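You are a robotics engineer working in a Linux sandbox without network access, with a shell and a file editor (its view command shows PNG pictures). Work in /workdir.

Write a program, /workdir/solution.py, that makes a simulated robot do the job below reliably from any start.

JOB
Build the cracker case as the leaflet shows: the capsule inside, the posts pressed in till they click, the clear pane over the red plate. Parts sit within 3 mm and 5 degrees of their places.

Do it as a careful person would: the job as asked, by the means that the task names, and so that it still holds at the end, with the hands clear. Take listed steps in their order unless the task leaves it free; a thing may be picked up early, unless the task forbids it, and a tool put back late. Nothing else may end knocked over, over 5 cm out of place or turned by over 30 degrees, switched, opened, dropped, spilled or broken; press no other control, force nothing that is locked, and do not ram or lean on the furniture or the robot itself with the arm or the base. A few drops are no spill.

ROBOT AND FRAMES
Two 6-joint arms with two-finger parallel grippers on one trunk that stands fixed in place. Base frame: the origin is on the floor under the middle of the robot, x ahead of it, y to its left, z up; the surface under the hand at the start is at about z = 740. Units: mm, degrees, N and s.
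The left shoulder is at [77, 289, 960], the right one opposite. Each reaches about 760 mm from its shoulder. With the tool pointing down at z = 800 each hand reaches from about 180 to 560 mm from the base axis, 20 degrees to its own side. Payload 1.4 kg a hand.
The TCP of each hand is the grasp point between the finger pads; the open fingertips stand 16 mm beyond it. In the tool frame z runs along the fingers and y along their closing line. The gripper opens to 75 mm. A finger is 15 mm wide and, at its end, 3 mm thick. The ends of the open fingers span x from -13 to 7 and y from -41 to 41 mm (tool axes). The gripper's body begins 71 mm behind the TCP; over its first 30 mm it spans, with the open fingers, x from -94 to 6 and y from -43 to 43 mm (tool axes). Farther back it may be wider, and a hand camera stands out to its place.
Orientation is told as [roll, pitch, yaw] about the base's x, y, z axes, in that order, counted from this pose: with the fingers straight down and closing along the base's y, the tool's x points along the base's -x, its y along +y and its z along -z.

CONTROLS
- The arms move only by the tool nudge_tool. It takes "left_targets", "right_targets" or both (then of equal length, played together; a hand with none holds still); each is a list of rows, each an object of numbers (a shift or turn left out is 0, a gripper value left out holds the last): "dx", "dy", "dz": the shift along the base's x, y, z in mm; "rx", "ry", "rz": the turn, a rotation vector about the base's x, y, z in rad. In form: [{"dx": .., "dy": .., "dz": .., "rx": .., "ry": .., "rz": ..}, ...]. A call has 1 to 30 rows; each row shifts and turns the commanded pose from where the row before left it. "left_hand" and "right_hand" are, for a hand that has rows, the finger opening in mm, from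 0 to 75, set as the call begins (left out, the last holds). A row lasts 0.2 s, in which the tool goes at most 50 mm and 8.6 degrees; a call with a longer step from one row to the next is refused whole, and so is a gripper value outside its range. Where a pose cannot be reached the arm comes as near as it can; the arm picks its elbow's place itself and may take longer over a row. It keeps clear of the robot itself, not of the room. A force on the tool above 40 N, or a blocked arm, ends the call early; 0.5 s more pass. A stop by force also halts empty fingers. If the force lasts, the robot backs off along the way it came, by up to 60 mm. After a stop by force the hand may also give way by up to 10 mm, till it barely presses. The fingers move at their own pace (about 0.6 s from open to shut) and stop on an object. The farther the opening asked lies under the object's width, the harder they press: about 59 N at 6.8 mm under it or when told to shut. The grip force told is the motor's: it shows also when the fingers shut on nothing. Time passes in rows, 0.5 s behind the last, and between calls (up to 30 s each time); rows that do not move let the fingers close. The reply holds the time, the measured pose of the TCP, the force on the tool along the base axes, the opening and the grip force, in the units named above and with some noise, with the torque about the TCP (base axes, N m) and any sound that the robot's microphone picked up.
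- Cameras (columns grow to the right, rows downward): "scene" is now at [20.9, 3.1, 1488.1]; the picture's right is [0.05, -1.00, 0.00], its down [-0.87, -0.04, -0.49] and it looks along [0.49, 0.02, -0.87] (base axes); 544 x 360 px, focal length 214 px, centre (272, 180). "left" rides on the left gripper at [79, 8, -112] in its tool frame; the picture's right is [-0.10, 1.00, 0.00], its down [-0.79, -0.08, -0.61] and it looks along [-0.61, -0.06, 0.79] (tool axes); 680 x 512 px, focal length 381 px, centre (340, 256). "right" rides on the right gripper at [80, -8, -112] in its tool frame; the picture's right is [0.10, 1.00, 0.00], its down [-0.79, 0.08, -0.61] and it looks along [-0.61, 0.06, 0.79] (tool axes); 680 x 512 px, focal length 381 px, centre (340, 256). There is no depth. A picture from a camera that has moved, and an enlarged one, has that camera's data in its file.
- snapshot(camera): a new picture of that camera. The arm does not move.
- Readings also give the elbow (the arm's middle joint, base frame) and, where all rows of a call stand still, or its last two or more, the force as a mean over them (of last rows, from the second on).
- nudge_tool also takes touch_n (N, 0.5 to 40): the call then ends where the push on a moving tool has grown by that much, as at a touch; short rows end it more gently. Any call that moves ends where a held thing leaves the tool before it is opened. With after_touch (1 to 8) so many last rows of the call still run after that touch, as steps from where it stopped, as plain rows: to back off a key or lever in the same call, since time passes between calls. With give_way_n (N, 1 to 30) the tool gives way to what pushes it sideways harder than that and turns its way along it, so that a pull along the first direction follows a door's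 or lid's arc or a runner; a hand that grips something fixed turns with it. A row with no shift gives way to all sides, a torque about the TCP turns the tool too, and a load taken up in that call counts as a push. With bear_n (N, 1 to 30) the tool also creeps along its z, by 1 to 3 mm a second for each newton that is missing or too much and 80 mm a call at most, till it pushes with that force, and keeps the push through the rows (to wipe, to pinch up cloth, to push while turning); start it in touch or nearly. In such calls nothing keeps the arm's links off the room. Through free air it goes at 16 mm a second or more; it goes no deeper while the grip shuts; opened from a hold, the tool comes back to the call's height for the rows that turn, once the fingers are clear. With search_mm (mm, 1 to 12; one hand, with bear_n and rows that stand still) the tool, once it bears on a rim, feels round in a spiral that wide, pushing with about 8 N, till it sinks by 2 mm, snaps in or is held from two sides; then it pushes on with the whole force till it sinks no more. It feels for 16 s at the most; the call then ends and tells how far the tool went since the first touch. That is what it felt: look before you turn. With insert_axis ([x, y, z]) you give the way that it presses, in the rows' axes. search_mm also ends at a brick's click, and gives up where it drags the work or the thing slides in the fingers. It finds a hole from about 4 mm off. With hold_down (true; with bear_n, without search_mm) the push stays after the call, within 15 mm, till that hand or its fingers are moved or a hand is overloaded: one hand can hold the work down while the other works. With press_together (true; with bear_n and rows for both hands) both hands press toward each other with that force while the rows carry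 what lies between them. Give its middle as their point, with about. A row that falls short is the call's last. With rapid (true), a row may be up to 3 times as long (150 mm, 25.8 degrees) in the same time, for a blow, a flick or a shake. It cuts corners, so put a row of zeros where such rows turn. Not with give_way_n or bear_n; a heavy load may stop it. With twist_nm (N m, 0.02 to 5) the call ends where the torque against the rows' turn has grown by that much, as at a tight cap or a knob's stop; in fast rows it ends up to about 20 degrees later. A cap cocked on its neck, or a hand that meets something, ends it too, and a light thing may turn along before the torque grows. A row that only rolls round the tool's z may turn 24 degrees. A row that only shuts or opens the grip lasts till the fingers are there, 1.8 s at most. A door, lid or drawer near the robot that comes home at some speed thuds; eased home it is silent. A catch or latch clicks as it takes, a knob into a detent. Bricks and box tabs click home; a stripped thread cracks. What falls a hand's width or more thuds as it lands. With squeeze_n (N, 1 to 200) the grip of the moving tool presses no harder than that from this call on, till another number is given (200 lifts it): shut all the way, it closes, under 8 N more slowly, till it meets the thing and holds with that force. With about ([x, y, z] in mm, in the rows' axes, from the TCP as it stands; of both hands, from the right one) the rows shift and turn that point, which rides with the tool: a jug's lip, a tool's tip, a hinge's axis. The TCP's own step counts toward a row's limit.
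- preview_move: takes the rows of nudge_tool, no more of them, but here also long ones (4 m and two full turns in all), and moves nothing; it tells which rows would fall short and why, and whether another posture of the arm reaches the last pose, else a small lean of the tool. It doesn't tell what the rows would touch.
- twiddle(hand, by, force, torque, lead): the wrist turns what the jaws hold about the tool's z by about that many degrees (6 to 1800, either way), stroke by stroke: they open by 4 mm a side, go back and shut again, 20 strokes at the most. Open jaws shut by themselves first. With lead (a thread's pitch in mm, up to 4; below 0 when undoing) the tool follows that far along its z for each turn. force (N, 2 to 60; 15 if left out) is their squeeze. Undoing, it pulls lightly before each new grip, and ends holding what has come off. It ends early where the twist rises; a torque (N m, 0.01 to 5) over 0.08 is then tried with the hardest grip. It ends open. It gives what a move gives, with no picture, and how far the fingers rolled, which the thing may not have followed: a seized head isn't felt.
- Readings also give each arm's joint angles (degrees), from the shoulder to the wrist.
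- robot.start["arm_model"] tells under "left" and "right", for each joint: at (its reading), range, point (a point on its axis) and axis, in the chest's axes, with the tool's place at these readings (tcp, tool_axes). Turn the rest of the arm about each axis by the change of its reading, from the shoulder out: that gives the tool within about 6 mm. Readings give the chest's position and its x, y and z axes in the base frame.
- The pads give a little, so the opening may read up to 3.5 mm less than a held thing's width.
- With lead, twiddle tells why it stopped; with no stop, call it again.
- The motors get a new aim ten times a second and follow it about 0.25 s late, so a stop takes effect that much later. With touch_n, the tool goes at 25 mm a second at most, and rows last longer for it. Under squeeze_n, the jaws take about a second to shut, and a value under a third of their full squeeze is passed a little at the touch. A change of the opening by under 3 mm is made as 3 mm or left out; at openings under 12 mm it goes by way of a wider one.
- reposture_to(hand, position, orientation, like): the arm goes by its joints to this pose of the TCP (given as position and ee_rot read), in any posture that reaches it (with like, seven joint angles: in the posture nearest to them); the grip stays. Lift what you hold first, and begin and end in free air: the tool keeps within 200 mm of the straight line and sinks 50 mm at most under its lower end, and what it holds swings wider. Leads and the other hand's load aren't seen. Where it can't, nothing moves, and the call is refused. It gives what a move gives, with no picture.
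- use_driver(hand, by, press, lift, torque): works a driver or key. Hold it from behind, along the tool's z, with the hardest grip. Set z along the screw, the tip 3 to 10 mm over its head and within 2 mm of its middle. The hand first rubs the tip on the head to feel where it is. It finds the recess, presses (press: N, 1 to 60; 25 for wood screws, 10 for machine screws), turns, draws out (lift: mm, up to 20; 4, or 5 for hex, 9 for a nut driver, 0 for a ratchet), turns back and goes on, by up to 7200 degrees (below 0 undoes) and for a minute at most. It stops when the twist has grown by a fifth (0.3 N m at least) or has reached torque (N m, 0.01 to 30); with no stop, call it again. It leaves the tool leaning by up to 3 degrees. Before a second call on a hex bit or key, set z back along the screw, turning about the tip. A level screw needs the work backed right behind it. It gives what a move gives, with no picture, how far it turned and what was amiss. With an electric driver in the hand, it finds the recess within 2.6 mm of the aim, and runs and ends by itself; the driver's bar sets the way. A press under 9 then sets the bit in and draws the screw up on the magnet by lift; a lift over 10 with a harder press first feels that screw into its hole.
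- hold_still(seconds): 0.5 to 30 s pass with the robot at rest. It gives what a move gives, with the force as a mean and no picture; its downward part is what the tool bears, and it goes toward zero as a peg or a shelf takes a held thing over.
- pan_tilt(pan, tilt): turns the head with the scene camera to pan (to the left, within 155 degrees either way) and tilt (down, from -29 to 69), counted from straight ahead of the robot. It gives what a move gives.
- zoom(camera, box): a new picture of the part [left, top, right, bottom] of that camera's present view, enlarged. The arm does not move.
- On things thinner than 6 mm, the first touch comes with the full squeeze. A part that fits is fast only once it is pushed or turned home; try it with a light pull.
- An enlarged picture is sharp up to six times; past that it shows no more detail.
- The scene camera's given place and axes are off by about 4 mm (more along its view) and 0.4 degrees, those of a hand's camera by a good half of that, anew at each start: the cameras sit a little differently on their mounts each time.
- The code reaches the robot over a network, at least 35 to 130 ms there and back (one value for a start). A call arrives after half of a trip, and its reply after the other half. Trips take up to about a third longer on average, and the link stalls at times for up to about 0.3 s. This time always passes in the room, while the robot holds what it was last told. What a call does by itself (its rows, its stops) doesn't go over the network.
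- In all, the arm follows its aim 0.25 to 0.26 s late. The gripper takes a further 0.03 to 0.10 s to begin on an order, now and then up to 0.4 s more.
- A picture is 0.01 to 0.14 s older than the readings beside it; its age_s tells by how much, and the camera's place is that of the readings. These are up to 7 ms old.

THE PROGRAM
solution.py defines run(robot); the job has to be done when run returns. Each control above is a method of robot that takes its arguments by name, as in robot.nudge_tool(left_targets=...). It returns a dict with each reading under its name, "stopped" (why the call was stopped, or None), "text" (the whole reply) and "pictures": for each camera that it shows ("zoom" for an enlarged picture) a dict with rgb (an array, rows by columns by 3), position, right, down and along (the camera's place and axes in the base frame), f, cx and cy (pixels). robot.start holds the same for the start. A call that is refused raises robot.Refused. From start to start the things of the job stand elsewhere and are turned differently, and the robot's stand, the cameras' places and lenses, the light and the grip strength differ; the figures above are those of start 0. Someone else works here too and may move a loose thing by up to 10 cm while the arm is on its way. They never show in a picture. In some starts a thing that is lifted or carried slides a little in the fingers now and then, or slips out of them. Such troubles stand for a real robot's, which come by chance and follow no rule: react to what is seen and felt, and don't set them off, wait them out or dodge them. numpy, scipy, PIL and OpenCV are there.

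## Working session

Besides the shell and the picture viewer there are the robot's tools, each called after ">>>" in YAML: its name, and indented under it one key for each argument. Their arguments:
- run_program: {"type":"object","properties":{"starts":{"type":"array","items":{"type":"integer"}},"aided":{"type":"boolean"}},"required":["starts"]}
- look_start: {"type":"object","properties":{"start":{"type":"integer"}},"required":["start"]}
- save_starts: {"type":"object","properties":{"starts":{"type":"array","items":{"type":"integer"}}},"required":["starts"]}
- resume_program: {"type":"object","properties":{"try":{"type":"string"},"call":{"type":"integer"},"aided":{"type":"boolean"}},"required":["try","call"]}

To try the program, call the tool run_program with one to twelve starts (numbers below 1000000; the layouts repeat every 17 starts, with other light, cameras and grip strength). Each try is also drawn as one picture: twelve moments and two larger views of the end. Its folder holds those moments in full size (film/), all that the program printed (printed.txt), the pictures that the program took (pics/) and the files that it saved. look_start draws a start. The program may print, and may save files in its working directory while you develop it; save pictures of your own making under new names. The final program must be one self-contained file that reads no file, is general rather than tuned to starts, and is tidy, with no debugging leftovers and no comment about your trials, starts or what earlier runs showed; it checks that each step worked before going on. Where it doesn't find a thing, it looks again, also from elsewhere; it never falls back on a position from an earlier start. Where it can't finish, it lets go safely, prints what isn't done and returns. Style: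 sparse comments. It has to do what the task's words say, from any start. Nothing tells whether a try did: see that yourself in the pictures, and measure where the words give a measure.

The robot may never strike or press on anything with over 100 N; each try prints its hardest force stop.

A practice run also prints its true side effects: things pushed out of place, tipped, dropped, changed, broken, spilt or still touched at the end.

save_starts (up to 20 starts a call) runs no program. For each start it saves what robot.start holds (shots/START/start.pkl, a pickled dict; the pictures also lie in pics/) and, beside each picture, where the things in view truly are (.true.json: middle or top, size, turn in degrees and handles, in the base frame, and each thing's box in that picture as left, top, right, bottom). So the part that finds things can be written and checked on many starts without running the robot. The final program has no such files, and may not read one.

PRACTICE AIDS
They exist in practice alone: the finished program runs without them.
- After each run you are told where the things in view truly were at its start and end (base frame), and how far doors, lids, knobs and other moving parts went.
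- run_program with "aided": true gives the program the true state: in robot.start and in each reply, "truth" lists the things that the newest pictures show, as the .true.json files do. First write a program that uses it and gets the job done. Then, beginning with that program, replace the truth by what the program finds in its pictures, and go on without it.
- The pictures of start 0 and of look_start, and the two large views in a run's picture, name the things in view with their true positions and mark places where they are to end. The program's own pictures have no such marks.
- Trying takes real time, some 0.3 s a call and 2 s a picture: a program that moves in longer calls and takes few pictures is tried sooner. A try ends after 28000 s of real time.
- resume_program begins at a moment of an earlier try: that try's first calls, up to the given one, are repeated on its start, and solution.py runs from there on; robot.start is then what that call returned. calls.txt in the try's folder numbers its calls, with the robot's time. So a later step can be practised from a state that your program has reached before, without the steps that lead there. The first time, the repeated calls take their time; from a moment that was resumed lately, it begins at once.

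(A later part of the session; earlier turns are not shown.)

```bash
cd /workdir && cat src/e_*.py
```

```text
# ---------------------------------------------------------------- planning

BODY = [(shift(-20, 0, 846), (180, 400, 47)), (shift(-120, 0, 1200), (100, 80, 330)), (shift(-30, 0, 1480), (90, 70, 100))]
TABLE_TOP = shift(500, 0, TABLE - 200), (2000, 2000, 200)


@functools.cache
def hand_balls(opening, side):
    """Balls (x, y, z, radius) that fill a gripper, in its tool frame."""
    balls = [(x, s * (opening / 2 + r), z, r) for s in (-1, 1) for z, r, back, count in
             ((14.5, 1.5, -8, 3), (5, 2.5, -17, 4), (-5, 3.3, -26, 4), (-14, 4, -33, 5), (-28, 9, -43, 4), (-44, 14, -54, 3))
             for x in np.linspace(back, 7 - r, count)]
    balls += [(x, y, -70, 21) for x in (-74, -43, -12) for y in (-32, 0, 32)]
    balls += [(-44, 0, -110, 36), (-44, 0, -166, 42), (20, 8 * side, -123, 12), (50, 8 * side, -123, 12), (86, 8 * side, -121, 21)]
    return np.array(balls, float)


@functools.cache
def outline(shape):
    """Balls without size along the edges of a shape's bounds."""
    points = []
    for low, high in shape.bounds:
        corners = np.array(list(itertools.product(*zip(low, high))))
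        for a, b in itertools.combinations(corners, 2):
            if (a != b).sum() == 1:
                points += list(np.linspace(a, b, int(np.abs(a - b).max() / 16) + 2))
    points = np.array(points)
    points = points[np.unique(np.round(points / 6), axis=0, return_index=True)[1]]
    return np.c_[points, np.zeros(len(points))]


def carried(T, balls):
    points = apply(T, balls[:, :3])
    return np.concatenate([points, np.broadcast_to(balls[:, 3:], points.shape[:-1] + (1,))], -1)


def arm_balls(side, q, opening, load=()):
    """Balls that fill an arm; load lists (pose in the hand, shape) of what it holds."""
    frames = links(side, q)
    upper = np.array([(0, 0, z, 48) for z in (130, 200, 264)], float)
    fore = np.array([(x, 0, 60, 46) for x in (10, 70, 130, 190, 245)], float)
    return np.concatenate([carried(frames[1], upper), carried(frames[2], fore), carried(frames[6], hand_balls(opening, side))]
                          + [carried(frames[6] @ T, outline(shape)) for T, shape in load], -2)


class Obstacles:
    """Boxes, given as (pose, half sizes), and balls."""

    def __init__(self, boxes, balls=()):
        self.boxes = [(inv(T).astype(np.float32), np.float32(half)) for T, half in boxes]
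        self.balls = np.array([b for b in balls if b[3] > 8 or b[3] < 2], np.float32).reshape(-1, 4)

    def clearance(self, balls, enough=40.0):
        """The least gap of each set of balls (..., n, 4)."""
        points, radii = balls[..., :3].reshape(-1, 3).astype(np.float32), balls[..., 3].ravel()
        gap = np.full(len(points), enough)
        for T, half in self.boxes:
            centre, extent = -T[:3, 3] @ T[:3, :3], half @ np.abs(T[:3, :3]) + enough
            near = np.flatnonzero(points[:, 2] - radii < centre[2] + extent[2])
            near = near[(np.abs(points[near, :2] - centre[:2]) < extent[:2] + radii[near, None]).all(1)]
            d = np.abs(points[near] @ T[:3, :3].T + T[:3, 3]) - half
            d = np.linalg.norm(np.maximum(d, 0), axis=1) + np.minimum(d.max(1), 0)
            gap[near] = np.minimum(gap[near], d - radii[near])
        if len(self.balls):
            low, high = self.balls[:, :3].min(0) - 150, self.balls[:, :3].max(0) + 150
            near = np.flatnonzero(((points > low) & (points < high)).all(1))
            d = (cdist(points[near], self.balls[:, :3]) - self.balls[:, 3]).min(1, initial=1e3) - radii[near]
            gap[near] = np.minimum(gap[near], d - 25)
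        return gap.reshape(balls.shape[:-1]).min(-1)


def boxes_of(body, pose=None):
    pose = body.pose if pose is None else pose
    return [(pose @ shift(*(low + high) / 2), (high - low) / 2) for low, high in body.shape.bounds]


def strain(q):
    """Grows toward the joints' limits, and is infinite at them. A stretched elbow's room counts in mm of reach."""
    room = np.minimum(q - RANGE[:, 0], RANGE[:, 1] - q)
    room[..., 2] = np.minimum(room[..., 2], (q[..., 2] - STRAIGHT) ** 2 / 51 - 5)
    least = room.min(-1)
    return np.where(least > 1, 3 * np.exp(-np.maximum(room, 0) / 9).sum(-1) + 4 * np.maximum(4 - least, 0), np.inf)


def crowding(gap):
    return np.where(gap > 0, 3 * np.exp(-np.maximum(gap, 0) / 7) + 4 * np.maximum(2 - gap, 0), np.inf)


def find_route(start, goal, clearance):
    """Joint angles to pass on the way from start to goal, with as much room as can be had."""
    rng = np.random.default_rng(1)
    ends = clearance(np.array([start, goal]))

    def judge(vias):
        path = np.concatenate([np.broadcast_to(start, (len(vias), 1, 6)), vias, np.broadcast_to(goal, (len(vias), 1, 6))], 1)
        steps = np.diff(path, axis=1)
        q = (path[:, :-1, None] + steps[:, :, None] * np.linspace(0, 1, count)[:, None]).reshape(len(vias), -1, 6)
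        to_ends = np.abs(q[:, :, None] - (start, goal)).max(-1)
        wanted = np.minimum((np.minimum(ends, 28) + 1.2 * to_ends).min(-1), 28)
        gap = clearance(q)
        short = np.maximum(wanted - gap, 0)
        safe = (gap > np.minimum(0.6 * wanted, wanted - 2)).all(1)
        return np.linalg.norm(steps, axis=2).sum(1) + (short ** 2).mean(1) * 6 + short.max(1) * 6 + 300 * ~safe, short.max(1), safe

    count = int(np.abs(goal - start).max() / 8) + 6
    best = np.linspace(start, goal, 5)[None, 1:-1]
    cost, short, safe = (a[0] for a in judge(best))
    for attempt, spread in enumerate((0, 14, 10, 7, 5, 3, 2) * 4):
        if short < 3 or (safe and attempt and attempt % 7 == 0):
            break
        if spread:
            tries = best + rng.normal(size=(24, 3, 6)) * spread * (rng.random((24, 3, 1)) < 0.6) * rng.random((24, 1, 1))
        else:
            shares = np.sort(rng.random((48, 3, 1)), 1)
            shares[:24, 0], shares[12:36, 2] = 0, 1
            back, fold = rng.random((48, 1, 1)) * 45 * rng.uniform(0.5, 1, (48, 3, 1)), rng.uniform(-0.4, 1.1, (48, 1, 1))
            tries = start + shares * (goal - start) + back * (np.array([0, -1, 0, 1, 0, 0]) + fold * (0, 0, 1, -1, 0, 0))
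            tries += rng.normal(size=tries.shape) * attempt * 0.7
        tries = np.clip(tries, RANGE[:, 0] + 2, RANGE[:, 1] - 2)
        costs, shorts, safes = judge(tries)
        k = costs.argmin()
        if costs[k] < cost:
            best, cost, short, safe = tries[k:k + 1], costs[k], shorts[k], safes[k]
    if not safe:
        raise Failed('there is no free way for the arm')
    return np.vstack([best[0], goal])


class Kind:
    """How a kind of part is taken and put in.

    grasps are tool poses in the part's frame, each with its cost; turns are the yaws that leave the
    part the same; lift frees it from where it stands; entry is the height over its place at which it is
    lined up; play is how loosely it sits there.
    """

    def __init__(self, grasps, costs, turns, width, opening, lift, entry, play):
        self.grasps, self.costs, self.turns = grasps, costs, turn('z', np.array(turns, float))
        self.width, self.opening, self.lift, self.entry, self.play = width, opening, lift, entry, play


def kinds():
    quarters = range(0, 360, 90)
    yaw, tilt = grid(range(0, 360, 20), range(0, 60, 10))
    capsule = Kind(shift(z=29) @ pointing(yaw, tilt), (tilt / 35) ** 2, range(0, 360, 20), 41, 66, 36, 17,
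                   (0.8, 0.8, 0.8, 0.5, 0.5, 0.1))
    yaw, tilt = grid(quarters, range(-4, 50, 8))
    post = Kind(shift(z=POST_HEIGHT - 12) @ pointing(yaw, tilt), ((tilt - 12) / 20) ** 2, quarters, 20, 44, 44, TENON + 10,
                (0.4, 0.4, 0.3, 0.3, 0.3, 1))
    yaw, tilt, x = grid((0, 180), range(-24, 60, 8), (0, -14, -28, -44))
    pane = Kind(turn('z', yaw) @ shift(x, 0, PANE - 13) @ pointing(0, tilt), (tilt / 30) ** 2 + (x / 25) ** 2,
                (0, 180), 3, 24, 42, POST_HEIGHT + 10, (0.6, 0.3, 0.8, 0.2, 0.2, 0.2))
    yaw, tilt, x, y = grid(quarters, range(0, 50, 10), (0, -20), (-68, 68))
    frame = Kind(turn('z', yaw) @ shift(x, y, 23) @ pointing(0, tilt), (tilt / 30) ** 2 + (x / 25) ** 2, quarters, 36, 62, 36, 20,
                 (1.5, 1.5, 0.8, 0.5, 0.5, 1))
    yaw, tilt = grid(range(0, 360, 15), range(0, 64, 8))
    lid = Kind(shift(z=32) @ pointing(yaw, tilt), (tilt / 35) ** 2, quarters, 26, 54, 38, 16, (1.2, 1.2, 0.8, 0.5, 0.5, 1))
    return {CAPSULE: capsule, POST: post, BLUE_PANE: pane, CLEAR_PANE: pane, FRAME: frame, LID: lid}


KINDS = kinds()
CAPSULE_PLACE = shift()
POST_PLACES = [flat(0, 0, 0, yaw) @ shift(SOCKET, SOCKET) for yaw in range(0, 360, 90)]
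PANE_PLACES = [flat(0, 0, 0, yaw) @ shift(0, -SOCKET) for yaw in range(0, 360, 90)]
FRAME_PLACE = shift(z=POST_HEIGHT - SKIRT)
LID_PLACE = raised(FRAME_PLACE, 20 - PLUG)
MEETINGS = flat(*grid(range(280, 481, 40), range(-120, 121, 40), (870, 930), range(0, 360, 15)))
HAND_OVER = 2.5


def taking_costs(side, kind, pose):
    """The strain of each grasp on a part at this pose (..., 4, 4)."""
    tool = pose[..., None, :, :] @ kind.grasps
    return kind.costs + 0.5 * (strain(joints(side, tool)) + strain(joints(side, raised(tool, kind.lift))))


def putting_costs(side, kind, place, grasps):
    """The strain of each turn and grasp for a place (..., 4, 4)."""
    tool = (place[..., None, :, :] @ kind.turns)[..., None, :, :] @ grasps
    low, needed, high = (strain(joints(side, raised(tool, height))) for height in (0, kind.entry - 6, kind.entry + 12))
    return 0.5 * low + np.minimum(high, needed + 9)


def meeting_costs(side, kind, grasps):
    """The strain of each meeting place and grasp."""
    tool = MEETINGS[:, None] @ grasps
    return 0.5 * (strain(joints(side, tool)) + strain(joints(side, raised(tool, kind.lift))))


def passing_costs(side, kind, holds):
    """The cost of handing a part over, for each hold of the arm on that side and each grasp of the other."""
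    ours, theirs = carried(holds, hand_balls(kind.opening, side)), carried(kind.grasps, hand_balls(kind.opening, -side))
    gaps = np.array([(cdist(theirs[..., :3].reshape(-1, 3), hand[:, :3]) - hand[:, 3]).min(1) for hand in ours])
    cost = crowding((gaps.reshape(len(holds), *theirs.shape[:2]) - theirs[..., 3]).min(-1) - 12)
    i, j = np.nonzero(np.isfinite(cost))
    if len(i):
        cost[i, j] += (meeting_costs(side, kind, holds)[:, i] + meeting_costs(-side, kind, kind.grasps)[:, j]).min(0)
    return cost + kind.costs + HAND_OVER


def ring_grasps():
    yaw, tilt = grid(range(0, 360, 15), range(0, 32, 8))
    return shift(z=2 + 5 * np.sin(np.radians(tilt))) @ pointing(yaw, tilt) @ shift(-2, 0, -16), (tilt / 14) ** 2


def slides(shape, start, goals, obstacles):
    """The least gap that a shape keeps while it slides from start to each goal, beyond its first moves."""
    balls = outline(shape)
    balls = balls[balls[:, 2] == balls[:, 2].min()] + (0, 0, 1, 0)
    step = inv(start) @ goals
    yaws = np.degrees(np.arctan2(step[:, 1, 0], step[:, 0, 0]))
    gaps = [obstacles.clearance(carried(start @ flat(step[:, 0, 3] * t, step[:, 1, 3] * t, 0, yaws * t), balls))
            for t in np.linspace(0, 1, 7)]
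    return np.min(gaps[1:], 0), gaps[-1], gaps[0]


def tall(boxes):
    return Obstacles([(T, (*half[:2], half[2] + 60)) for T, half in boxes])


def rack_place(rack, panes, boxes, edge):
    """Where the pane holder is best drawn to, a little nearer, so that an arm reaches all its panes."""
    pull, yaw = grid(np.linspace(-38, 38, 9), np.linspace(-20, 20, 9))
    goals = rack.pose @ flat(0, pull, 0, yaw)
    cost = 1.2 * (np.abs(pull) + np.abs(yaw) > 0) + np.abs(pull) / 60 + np.abs(yaw) / 20
    for pane in panes:
        best = np.min([taking_costs(side, KINDS[pane.shape], goals @ pane.T).min(-1) for side in (1, -1)], 0)
        cost += np.minimum(best, 30) + np.clip(best - 1.5, 0, 30)
    on_way, _, now = slides(rack.shape, rack.pose, goals, tall(boxes))
    return goals[np.argmin(cost + 100 * ((on_way < np.minimum(now, 8)) | (goals[:, 0, 3] < edge + 110)))]


def job_costs(goals, kind, poses, places):
    """For each pose of the plinth, the strain of moving parts of a kind from their poses to their places on it."""
    pairs = np.full((len(goals), len(poses), len(places)), 30.0)
    for side in (1, -1):
        taking = np.array([taking_costs(side, kind, pose) for pose in poses])
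        use = np.argsort(taking.min(0))[:60]
        use = use[np.isfinite(taking.min(0)[use])]
        for k, place in enumerate(places if len(use) else ()):
            putting = putting_costs(side, kind, goals @ place, kind.grasps[use]).min(1)
            pairs[:, :, k] = np.minimum(pairs[:, :, k], (putting[:, None] + taking[:, use]).min(-1))
    pairs += np.maximum(pairs - 3, 0)
    return np.min([pairs[:, range(len(poses)), order].sum(1) for order in itertools.permutations(range(len(places)))], 0)


def work_place(plinth, jobs, boxes, edge):
    """Where the plinth is best slid to. jobs lists (kind, poses of its parts, places on the plinth)."""
    start, obstacles, (grasps, tilts) = plinth.pose, tall(boxes), ring_grasps()

    def best_of(x, y, yaw):
        goals = np.concatenate([start[None], flat(start[0, 3] + x, start[1, 3] + y, start[2, 3], yaw_of(start) + yaw)])
        cost = np.r_[0, 1.5 + np.hypot(x, y) / 150 + np.abs(yaw) / 60]
        on_way, there, now = slides(plinth.shape, start, goals, obstacles)
        free = (on_way > np.minimum(now - 1, 7)) & (there > 7) & (apply(goals, square(85, 0, 1))[..., 0].min(1) > edge)
        free &= obstacles.clearance(carried(goals, np.array([(0, 0, 0, 90.0)]))) > 0
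        free[0] = True
        goals, cost = goals[free], (cost + crowding(np.maximum(there, 0) + 4))[free]
        cost[1:] += 0.5 * np.min([tilts + strain(joints(side, raised(start @ grasps, 30))) + strain(joints(side, goals[1:, None] @ grasps))
                                  for side in (1, -1)], (0, 2))
        goal = goals[np.argmin(cost + sum(job_costs(goals, *job) for job in jobs))]
        return goal, np.r_[(goal - start)[:2, 3], wrap(yaw_of(goal) - yaw_of(start))]

    _, move = best_of(*grid(np.arange(edge + 85, 600, 16) - start[0, 3], range(-192, 193, 16), range(-45, 46, 9)))
    return best_of(*np.array(grid(range(-36, 13, 4), range(-16, 17, 4), range(-9, 10, 3))) + move[:, None])[0]
```

```bash
cd /workdir && cat src/f_*.py src/z_dev.py full.py ex.py
```

```text
# ---------------------------------------------------------------- looking and moving

STANDING = (0.4, 0.4, 0.1, 0.03, 0.03, 0.15)
PUSHED = (2.5, 2.5, 0.1, 0.05, 0.05, 1.2)
SLID = (1.2, 0, 1.2, 0, 1.2, 0)
FOUND = (6, 6, 0.3, 0.05, 0.05, 3.5)


class Bench:
    """The table, the things on it, and the ways to look at them and move about them."""

    def __init__(self, robot):
        self.robot = robot
        self.arms = Arm('left', robot), Arm('right', robot)
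        self.lenses = {name: dict(picture) for name, picture in robot.start['pictures'].items()}
        self.head, self.edge = Node(np.eye(4)), 0.0
        self.fixtures = BODY + [(shift(500, 0, TABLE), (300, 600, 160))]
        self.plinth = Node(shift(z=TABLE + PLINTH_HEIGHT), shape=PLINTH, name='the plinth')
        self.capsule, self.frame, self.lid, self.holder, self.rack = (
            Node(shift(z=TABLE), shape=shape, name=name) for shape, name in
            ((CAPSULE, 'the capsule'), (FRAME, 'the top frame'), (LID, 'the lid'), (POST_HOLDER, 'the post holder'),
             (PANE_HOLDER, 'the pane holder')))
        self.posts = [Node(shift(x, 0, 22), (0.3, 0.3, 0.3, 0.5, 0.5, 1.5), self.holder, POST, 'a post') for x in POST_SLOTS]
        self.panes = [Node(shift(0, y, 10), (1.5, 0.4, 0.2, 1, 0.05, 0.4), self.rack, shape, name) for y, (shape, name) in
                      zip(PANE_SLOTS, [(BLUE_PANE, 'a blue pane'), (CLEAR_PANE, 'the clear pane')] + [(BLUE_PANE, 'a blue pane')] * 2)]
        self.things, self.lost, self.mishaps = [], [], 0

    def other(self, arm):
        return self.arms[arm is self.arms[0]]

    def group(self, base):
        return [thing for thing in self.things if base in thing.chain()]

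    @property
    def bases(self):
        return [thing for thing in self.things if thing.parent is None]

    @property
    def standing(self):
        return [thing for thing in self.things if thing.chain()[-1] in self.bases]

    @property
    def scene(self):
        return self.things + [limb for arm in self.arms for limb in arm.limbs]

    def whim(self, count):
        """Chance costs, so that a step that has failed is tried in another way."""
        return np.random.default_rng(self.mishaps).random(count) * min(self.mishaps, 2)

    # -- looking

    def picture(self, arm=None, points=None, margin=12):
        """A picture from a hand's camera or the head's, enlarged on the points."""
        name, camera = (arm.name, arm.camera) if arm else ('scene', self.head)
        lens, picture = View(self.lenses[name], camera), None
        if points is not None:
            pixels = np.clip(lens.project(points), 0, lens.size)
            half = lens.size / 2 * max(((np.ptp(pixels, axis=0) + 2 * margin) / lens.size).max(), 1 / 6)
            if half[0] < 0.42 * lens.size[0]:
                middle = np.clip((pixels.min(0) + pixels.max(0)) / 2, half, lens.size - half)
                window = [int(v) for v in np.r_[middle - half, middle + half]]
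                picture = self.robot.zoom(camera=name, box=window)['pictures']['zoom']
        if picture is None:
            picture = self.robot.snapshot(camera=name)['pictures'][name]
        if arm:
            arm.place(camera_pose(picture) @ inv(arm.camera.T))
        return View(picture, camera)

    def match(self, views, arms, search, slack):
        """Fits the hands and all things to the views, after the things in search are loosened by slack."""
        for base in self.bases:
            base.loosen(STANDING)
        for thing in self.things:
            if thing.parent:
                thing.loosen((0.08, 0.05))
        for thing in search:
            if thing.parent:
                thing.loosen(np.multiply(SLID, slack), inv(thing.T))
            else:
                thing.loosen(np.multiply(PUSHED, slack))
        self.head.loosen((0.1, 0.01))
        rough = [([view], self.standing, view.camera.parent) for view in views if view.camera.parent]
        rough += [(views, self.group(thing), thing) for thing in search]
        rough += [([view for view in views if view.camera is arm.camera], [arm.held], arm.jaws) for arm in arms if arm.held]
        nodes = self.things + [arm.hand for arm in arms] + [arm.jaws for arm in arms if arm.held]
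        nodes += [self.head] * any(view.camera is self.head for view in views)
        return fit(views, self.things, self.scene, nodes, rough)

    def look(self, subjects, cameras, search=()):
        """Measures the subjects with these cameras (arms, or None for the head's); keeps nothing if they don't match."""
        views = [self.picture(arm) for arm in cameras]
        arms = [arm for arm in self.arms if arm.held or arm in cameras]
        nodes = self.things + [node for arm in self.arms for node in (arm.hand, arm.jaws)] + [self.head]

        def state():
            return [(node.T, node.cov) for node in nodes]

        def restore(saved):
            for node, (T, cov) in zip(nodes, saved):
                node.T, node.cov = T, cov

        before, outcomes = state(), []
        for slack in (1, 3.5)[:1 + bool(search)]:
            restore(before)
            match = self.match(views, arms, search, slack)
            weakest = min([match.weakest(thing) for thing in search if not thing.parent], default=1)
            shares = [min(match.share(thing), 0.2 + weakest) for thing in subjects]
            if weakest < 0.5: say('WEAK', subjects[0].name, weakest)
            outcomes.append((sum(shares) - 0.01 * slack, shares, match, state()))
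            if min(shares, default=1) > 0.76:
                break
        _, shares, match, after = max(outcomes, key=lambda outcome: outcome[0])
        if min(shares, default=1) < 0.45:
            restore(before)
            raise Failed(subjects[np.argmin(shares)].name + ' is not seen where it was')
        restore(after)
        for arm in arms:
            if match.share(camera=arm.camera) > 0.4 or arm.held in subjects:
                arm.learn()
        return match

    def corners(self, things):
        return np.vstack([apply(thing.pose, outline(thing.shape)[:, :3]) for thing in things])

    def locate(self, base, chart, known):
        """Moves a thing to where its colours and edges match the chart best, if they match well."""
        group, before, outcomes = self.group(base), base.T, []
        heights = {before[2, 3]}
        if base in self.lost:
            heights |= {TABLE, self.plinth.at[2], self.frame.at[2] + 20 if self.frame.parent else TABLE}
        for z in heights:
            base.T = raised(before, z - before[2, 3])
            for score, pose in chart.search(base, group, known) + [(0.55, before)] * (known and base not in self.lost):
                base.put(pose, FOUND)
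                match = fit([chart.view], group, self.scene if known else group, [base], [([chart.view], group, base)])
                found, total = match.tally(base)
                share = (found + 1.8 * (pose is not before)) / (total + 3)
                outcomes.append((score + 2 * share, score, share, base.T))
        say('locate', base.name, np.array([o[1:3] for o in outcomes]).ravel() * 10)
        _, score, share, pose = max(outcomes, key=lambda outcome: outcome[0])
        good = min(score, share) > 0.28 and score + share > 0.95 + 0.3 * (base in self.lost)
        base.put(pose if good else before, FOUND)
        return good

    def charts(self, missing):
        """Charts of the table: from the head at three angles, then from each hand."""
        for pan, tilt in ((0, 56), (12, 50), (-12, 62)):
            self.robot.pan_tilt(pan=pan, tilt=tilt)
            self.lenses['scene'] = self.robot.snapshot(camera='scene')['pictures']['scene']
            self.head.put(camera_pose(self.lenses['scene']), (4, 0.4))
            yield Chart(self.picture(None, box((170, 900), (-470, 470), (TABLE, TABLE + 20))))
        for arm in sorted(self.arms, key=lambda arm: -arm.side * missing[0].at[1]):
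            if self.overlook(arm, missing[0].at if self.edge else np.array([450, 200 * arm.side, TABLE]), 20):
                chart = Chart(self.picture(arm))
                self.park(arm)
                yield chart

    def survey(self):
        """Finds all that stands on the table, from more than one place if need be."""
        for arm in self.arms:
            self.park(arm)
        known, first = bool(self.edge), None
        self.things = self.things or [self.plinth, self.capsule, self.frame, self.lid, self.holder, self.rack] + self.posts + self.panes
        bases = [base for base in self.bases if any(thing.shape.marks for thing in self.group(base))]
        missing = list(bases)
        for chart in self.charts(missing):
            first = first or chart
            missing[:] = [base for base in missing if not self.locate(base, chart, known)]
            if not missing:
                break
        else:
            raise Failed(missing[0].name + ' is not found')
        self.lost = []
        if not known:
            self.edge, self.fixtures = first.front_edge(), BODY + [TABLE_TOP] + first.papers()
        bases.sort(key=lambda base: base.at[1])
        batches = [bases[k:k + 2] for k in range(0, len(bases), 2)]
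        views = [self.picture(None, self.corners([t for base in batch for t in self.group(base)]), 5) for batch in batches]
        rough = [([view], self.group(base), base) for view, batch in zip(views, batches) for base in batch]
        fit(views, self.things, self.scene, self.things + [self.head], rough)
        for base in bases:
            base.loosen((0.7, 0.7, 0.2, 0.05, 0.05, 0.3))

    # -- moving

    def boxes(self, *but):
        return [b for thing in self.standing if thing not in but for b in boxes_of(thing)]

    def balls(self, arm, q, opening=None):
        load = [(arm.load, arm.held.shape)] if arm.held else []
        return arm_balls(arm.side, q, round(arm.width if opening is None else opening), load)

    def obstacles(self, arm, *but):
        other = self.other(arm)
        return Obstacles(self.fixtures + self.boxes(*but), self.balls(other, joints(other.side, other.hand.pose)))

    def travel(self, arm, pose, opening=None):
        """Takes the hand round all obstacles to a pose."""
        obstacles = self.obstacles(arm)
        start, goal = np.clip(joints(arm.side, np.array([arm.hand.pose, pose])), *RANGE.T)
        if apart(links(arm.side, goal)[6], pose)[0] > 10:
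            raise Failed('a place is out of reach')
        wide = max(arm.width, opening or 0)
        route = find_route(start, goal, lambda q: obstacles.clearance(self.balls(arm, q, wide)))
        arm.sweep([arm.reading_for(T) for T in links(arm.side, route)[6]], 5.0 if arm.held else 6.5, opening=opening)

    def park(self, arm):
        q = np.array([50 * arm.side, -8, 100, 80, 0, 0.0])
        if np.abs(arm.q - q).max() > 10:
            self.travel(arm, links(arm.side, q)[6])

    def overlook(self, arm, target, slant, square_to=(0, 0, 0), busy=()):
        """Aims a hand's camera at a target, at about that slant from straight down; tells whether it can.

        It looks square to a direction if it can, and keeps clear of the balls busy, or else of the other arm.
        """
        other, sight = self.other(arm), np.array([-0.31, 0, 0.95])
        yaw, tilt, roll, distance = grid(range(0, 360, 15), slant - 18 + np.arange(-24, 25, 12), range(-75, 76, 25), (230, 280, 340, 420))
        tools = pointing(yaw, tilt)
        tools[:, :3, :3] = tools[:, :3, :3] @ Rotation.from_rotvec(roll[:, None] * sight, degrees=True).as_matrix()
        sights = apply(tools, [sight])[:, 0]
        tools[:, :3, 3] = target - sights * distance[:, None] - apply(tools, [arm.camera.T[:3, 3]])[:, 0]
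        q = joints(arm.side, tools)
        cost = (strain(q) + 3 * (sights @ square_to) ** 2 + ((tilt + 18 - slant) / 22) ** 2 + (roll / 70) ** 2
                + np.abs(distance - 420 + 3 * slant) / 200 + np.abs(q - arm.q).max(1) / 150 + self.whim(len(q)))
        use = np.argsort(cost)[:400]
        blocker = arm_balls(other.side, joints(other.side, other.hand.pose), 0)
        room = Obstacles(self.fixtures + self.boxes(), busy if len(busy) else blocker).clearance(self.balls(arm, q[use]), 70.0)
        lines = target - sights[use, None] * distance[use, None, None] * np.linspace(0.35, 1, 6)[:, None]
        hidden = -Obstacles([], blocker).clearance(np.concatenate([lines, 0 * lines[..., :1]], -1), 0.0)
        cost = cost[use] + crowding(room - 22) + np.minimum(hidden / 10, 4)
        k = use[cost.argmin()]
        say('overlook', cost.min(), yaw[k], tilt[k], roll[k], distance[k], room[cost.argmin()], hidden[cost.argmin()])
        if np.isfinite(cost.min()):
            self.travel(arm, tools[k])
        return np.isfinite(cost.min())

    def watch(self, worker, pose, end):
        """The cameras for a task at a pose: the worker's, and the other arm's, brought to look along the pose's y.

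        That arm keeps clear of the worker's way to the pose end; if it can't, the head's camera stands in.
        """
        way = np.array([worker.hand.pose, *between(worker.hand.pose, end, 3)])
        busy = self.balls(worker, joints(worker.side, way)).reshape(-1, 4)
        arm = self.other(worker)
        return [worker, arm if self.overlook(arm, pose[:3, 3], 60, pose[:3, 0], busy) else None]

    def room(self, arm, part, tools, opening):
        obstacles = Obstacles(self.fixtures + self.boxes(part))
        return crowding(obstacles.clearance(arm_balls(arm.side, joints(arm.side, tools), opening)))

    def putting(self, arm, part, places, grasps):
        """The cost of putting a part in, for each place, turn and grasp."""
        kind, places = KINDS[part.shape], self.plinth.pose @ np.array(places)
        tools = (places[:, None] @ kind.turns)[:, :, None] @ grasps
        return putting_costs(arm.side, kind, places, grasps) + np.minimum(self.room(arm, part, tools, kind.width + 12), 25)

    def choose(self, parts, places):
        """The part to move next, with the arm that takes it, its grasp and its place, so that the others can follow."""
        kind = KINDS[parts[0].shape]
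        taking = np.array([[taking_costs(arm.side, kind, part.pose) + self.whim(len(kind.grasps))
                            + self.room(arm, part, part.pose @ kind.grasps, kind.opening) for part in parts] for arm in self.arms])
        putting = np.array([self.putting(arm, parts[0], places, kind.grasps).min(1) for arm in self.arms])
        cost = taking[:, :, None] + putting[:, None]
        if cost.min((0, 3)).max() > 2 * HAND_OVER:
            passing = np.array([passing_costs(arm.side, kind, kind.grasps) - 0.7 * kind.costs[:, None] for arm in self.arms])
            cost = np.minimum(cost, taking[:, :, None] + (passing[:, None] + putting[::-1, :, None]).min(-1)[:, None])
        least, each = np.minimum(cost.min((0, 3)), 40), range(len(parts))
        order = min(itertools.permutations(range(len(places))), key=lambda order: least[each, order].sum())
        k = least[each, order].argmin()
        say('choose', least.ravel(), order, k)
        cost = cost[:, k, order[k]]
        if not np.isfinite(cost.min()):
            raise Failed(parts[k].name + ' is out of reach')
        arm, grasp = np.unravel_index(cost.argmin(), cost.shape)
        return parts[k], self.arms[arm], kind.grasps[grasp], places[order[k]]


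# ================================================================ DEV ONLY
import pickle, time, os
np.set_printoptions(precision=1, suppress=True, linewidth=220)
LOG = []; T0 = time.time()
COUNT = dict(calls=0, fits=0)
def dev_overlay(match, view):
    im = np.clip(view.rgb[:, :, ::-1] * 1.2, 0, 255).astype(np.uint8)
    for e, f in zip(match.groups, match.found):
        if e.view is view:
            for u, ok, kn in zip(view.project(apply(e.body.pose, e.points)), f, e.known):
                c = ((0, 255, 0) if kn else (255, 255, 0)) if ok > .5 else ((0, 0, 255) if kn else (255, 0, 255))
                cv2.circle(im, tuple(np.round(u * 16).astype(int).tolist()), 16, c, -1, cv2.LINE_AA, 4)
    return im
def say(*a):
    with open('log.txt', 'a') as f:
        print('[%d]' % COUNT['calls'], *a, file=f)
_fit = fit
def fit(views, bodies, scene, nodes, rough=(), reach=7):
    before = [n.T.copy() for n in nodes]; t = time.time()
    m = _fit(views, bodies, scene, nodes, rough, reach)
    k = COUNT['fits'] = COUNT['fits'] + 1
    os.makedirs('fits', exist_ok=True)
    for i, v in enumerate(views):
        cv2.imwrite('fits/%03d_%d.jpg' % (k, i), dev_overlay(m, v), [1, 88])
    s = ''
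    for n, T in zip(nodes, before):
        d, a = apart(T, n.T)
        if n.shape is not None and 'hand' not in n.name and 'jaws' not in n.name and m.tally(n)[1] > 8 and (n in SUBJ or m.weakest(n) < .35): s += ' %s:%.2f/%.2f' % (n.name[-9:].split()[-1][:4], m.share(n), m.weakest(n))
        if (d > 1 or a > .7) and (n in SUBJ or 'hand' in n.name or d > 4): s += ' <%s %.1fmm %.1fd>' % (n.name[-9:], d, a)
    say('fit', k, '%.1fs' % (time.time() - t), s)
    return m
_learn = Arm.learn
def learn(self):
    LOG.append(('learn', self.name, self.q, log6(inv(self.read) @ self.hand.T), self.hand.cov, self.held and self.held.name)); _learn(self)
Arm.learn = learn
class Spy:
    def __init__(s, robot): s.__dict__['r'] = robot
    def __getattr__(s, k):
        f = getattr(s.r, k)
        if k in ('start', 'Refused'): return f
        def call(**kw):
            COUNT['calls'] += 1
            r = f(**kw)
            extra = [l for l in r['text'].split('\n') if l and l.split(':')[0] not in r] if k not in ('zoom', 'snapshot') else []
            extra = [l for l in extra if 'snap' not in l]
            if r.get('stopped') or extra: say('  *', k, r.get('stopped'), extra)
            return r
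        return call
_play = Arm.play
def play(self, qs, opening=None, **o):
    q0, t0 = self.q, self.told
    _play(self, qs, opening, **o)
    LOG.append(('play', self.name, q0, t0, self.told, self.q, np.r_[self.force, self.reply[self.name + '_ft_torque']], self.held and self.held.name, o, True, COUNT['calls']))
Arm.play = play
SHAPES = dict(PLINTH=PLINTH, POST=POST, BLUE_PANE=BLUE_PANE, CLEAR_PANE=CLEAR_PANE, CAPSULE=CAPSULE, FRAME=FRAME, LID=LID, POST_HOLDER=POST_HOLDER, PANE_HOLDER=PANE_HOLDER)
def checkpoint(job, name):
    class P(pickle.Pickler):
        def persistent_id(s, o):
            if isinstance(o, Spy): return 'robot'
            if isinstance(o, type) and o.__name__ in ('Job', 'Bench', 'Arm', 'Node', 'Calibration', 'Lag'): return 'class:' + o.__name__
            if isinstance(o, Shape): return next((k for k, v in SHAPES.items() if v is o), 'none')
    with open('ck_%d_%s.pkl' % (COUNT['calls'], name), 'wb') as f: P(f, 2).dump((job, COUNT))
    pickle.dump(LOG, open('log.pkl', 'wb'))
    say('== checkpoint', name, 'sim %.0f' % max(a.reply['time_s'] for a in job.arms), 'real %.0f' % (time.time() - T0))
def restore(robot, path):
    class U(pickle.Unpickler):
        def persistent_load(s, k):
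            return robot if k == 'robot' else globals()[k[6:]] if k.startswith('class:') else SHAPES.get(k)
    job, c = U(open(path, 'rb')).load(); COUNT.update(c)
    for t in job.things: t.shape = t.shape or {'the clear pane': CLEAR_PANE}[t.name]
    for a in job.arms: a.hand.shape = hand_shape(round(a.width / 2) * 2, a.side)
    return job

SUBJ = []
_look = Bench.look
def look(self, subjects, *a, **k):
    SUBJ[:] = subjects
    return _look(self, subjects, *a, **k)
Bench.look = look
def resumed(robot, table):
    """table: list of checkpoint paths; picks the one whose folder's calls.txt time matches"""
    t = robot.start['time_s']
    for p in table:
        n = int(p.split('ck_')[1].split('_')[0])
        line = [l.split() for l in open('/workdir/runs/' + p.split('/')[0] + '/calls.txt') if l.split()[0] == str(n)][0]
        if len(table) == 1 or abs(float(line[1]) - t) < 2 + t * .01:
            j = restore(robot, '/workdir/runs/' + p)
            j.__dict__.setdefault('lost', []); j.__dict__.setdefault('mishaps', 0)
            for a in j.arms:
                for k, v in dict(bias=np.zeros(6), jaws=Node(np.eye(4), (0, 1.3, 0, 0.35, 0, 0.35), a.hand, name='jaws')).items(): a.__dict__.setdefault(k, v)
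            return j
    raise RuntimeError('no checkpoint for %s' % t)

_run = run
def run(robot):
    _run(Spy(robot))
    pickle.dump(LOG, open('log.pkl', 'wb'))

def run(robot):
    robot = Spy(robot)
    j = resumed(robot, ['028_start125/ck_251_set_pane.pkl'])
    print(j.build()); j.withdraw()
    pickle.dump(LOG, open('log.pkl', 'wb'))
```

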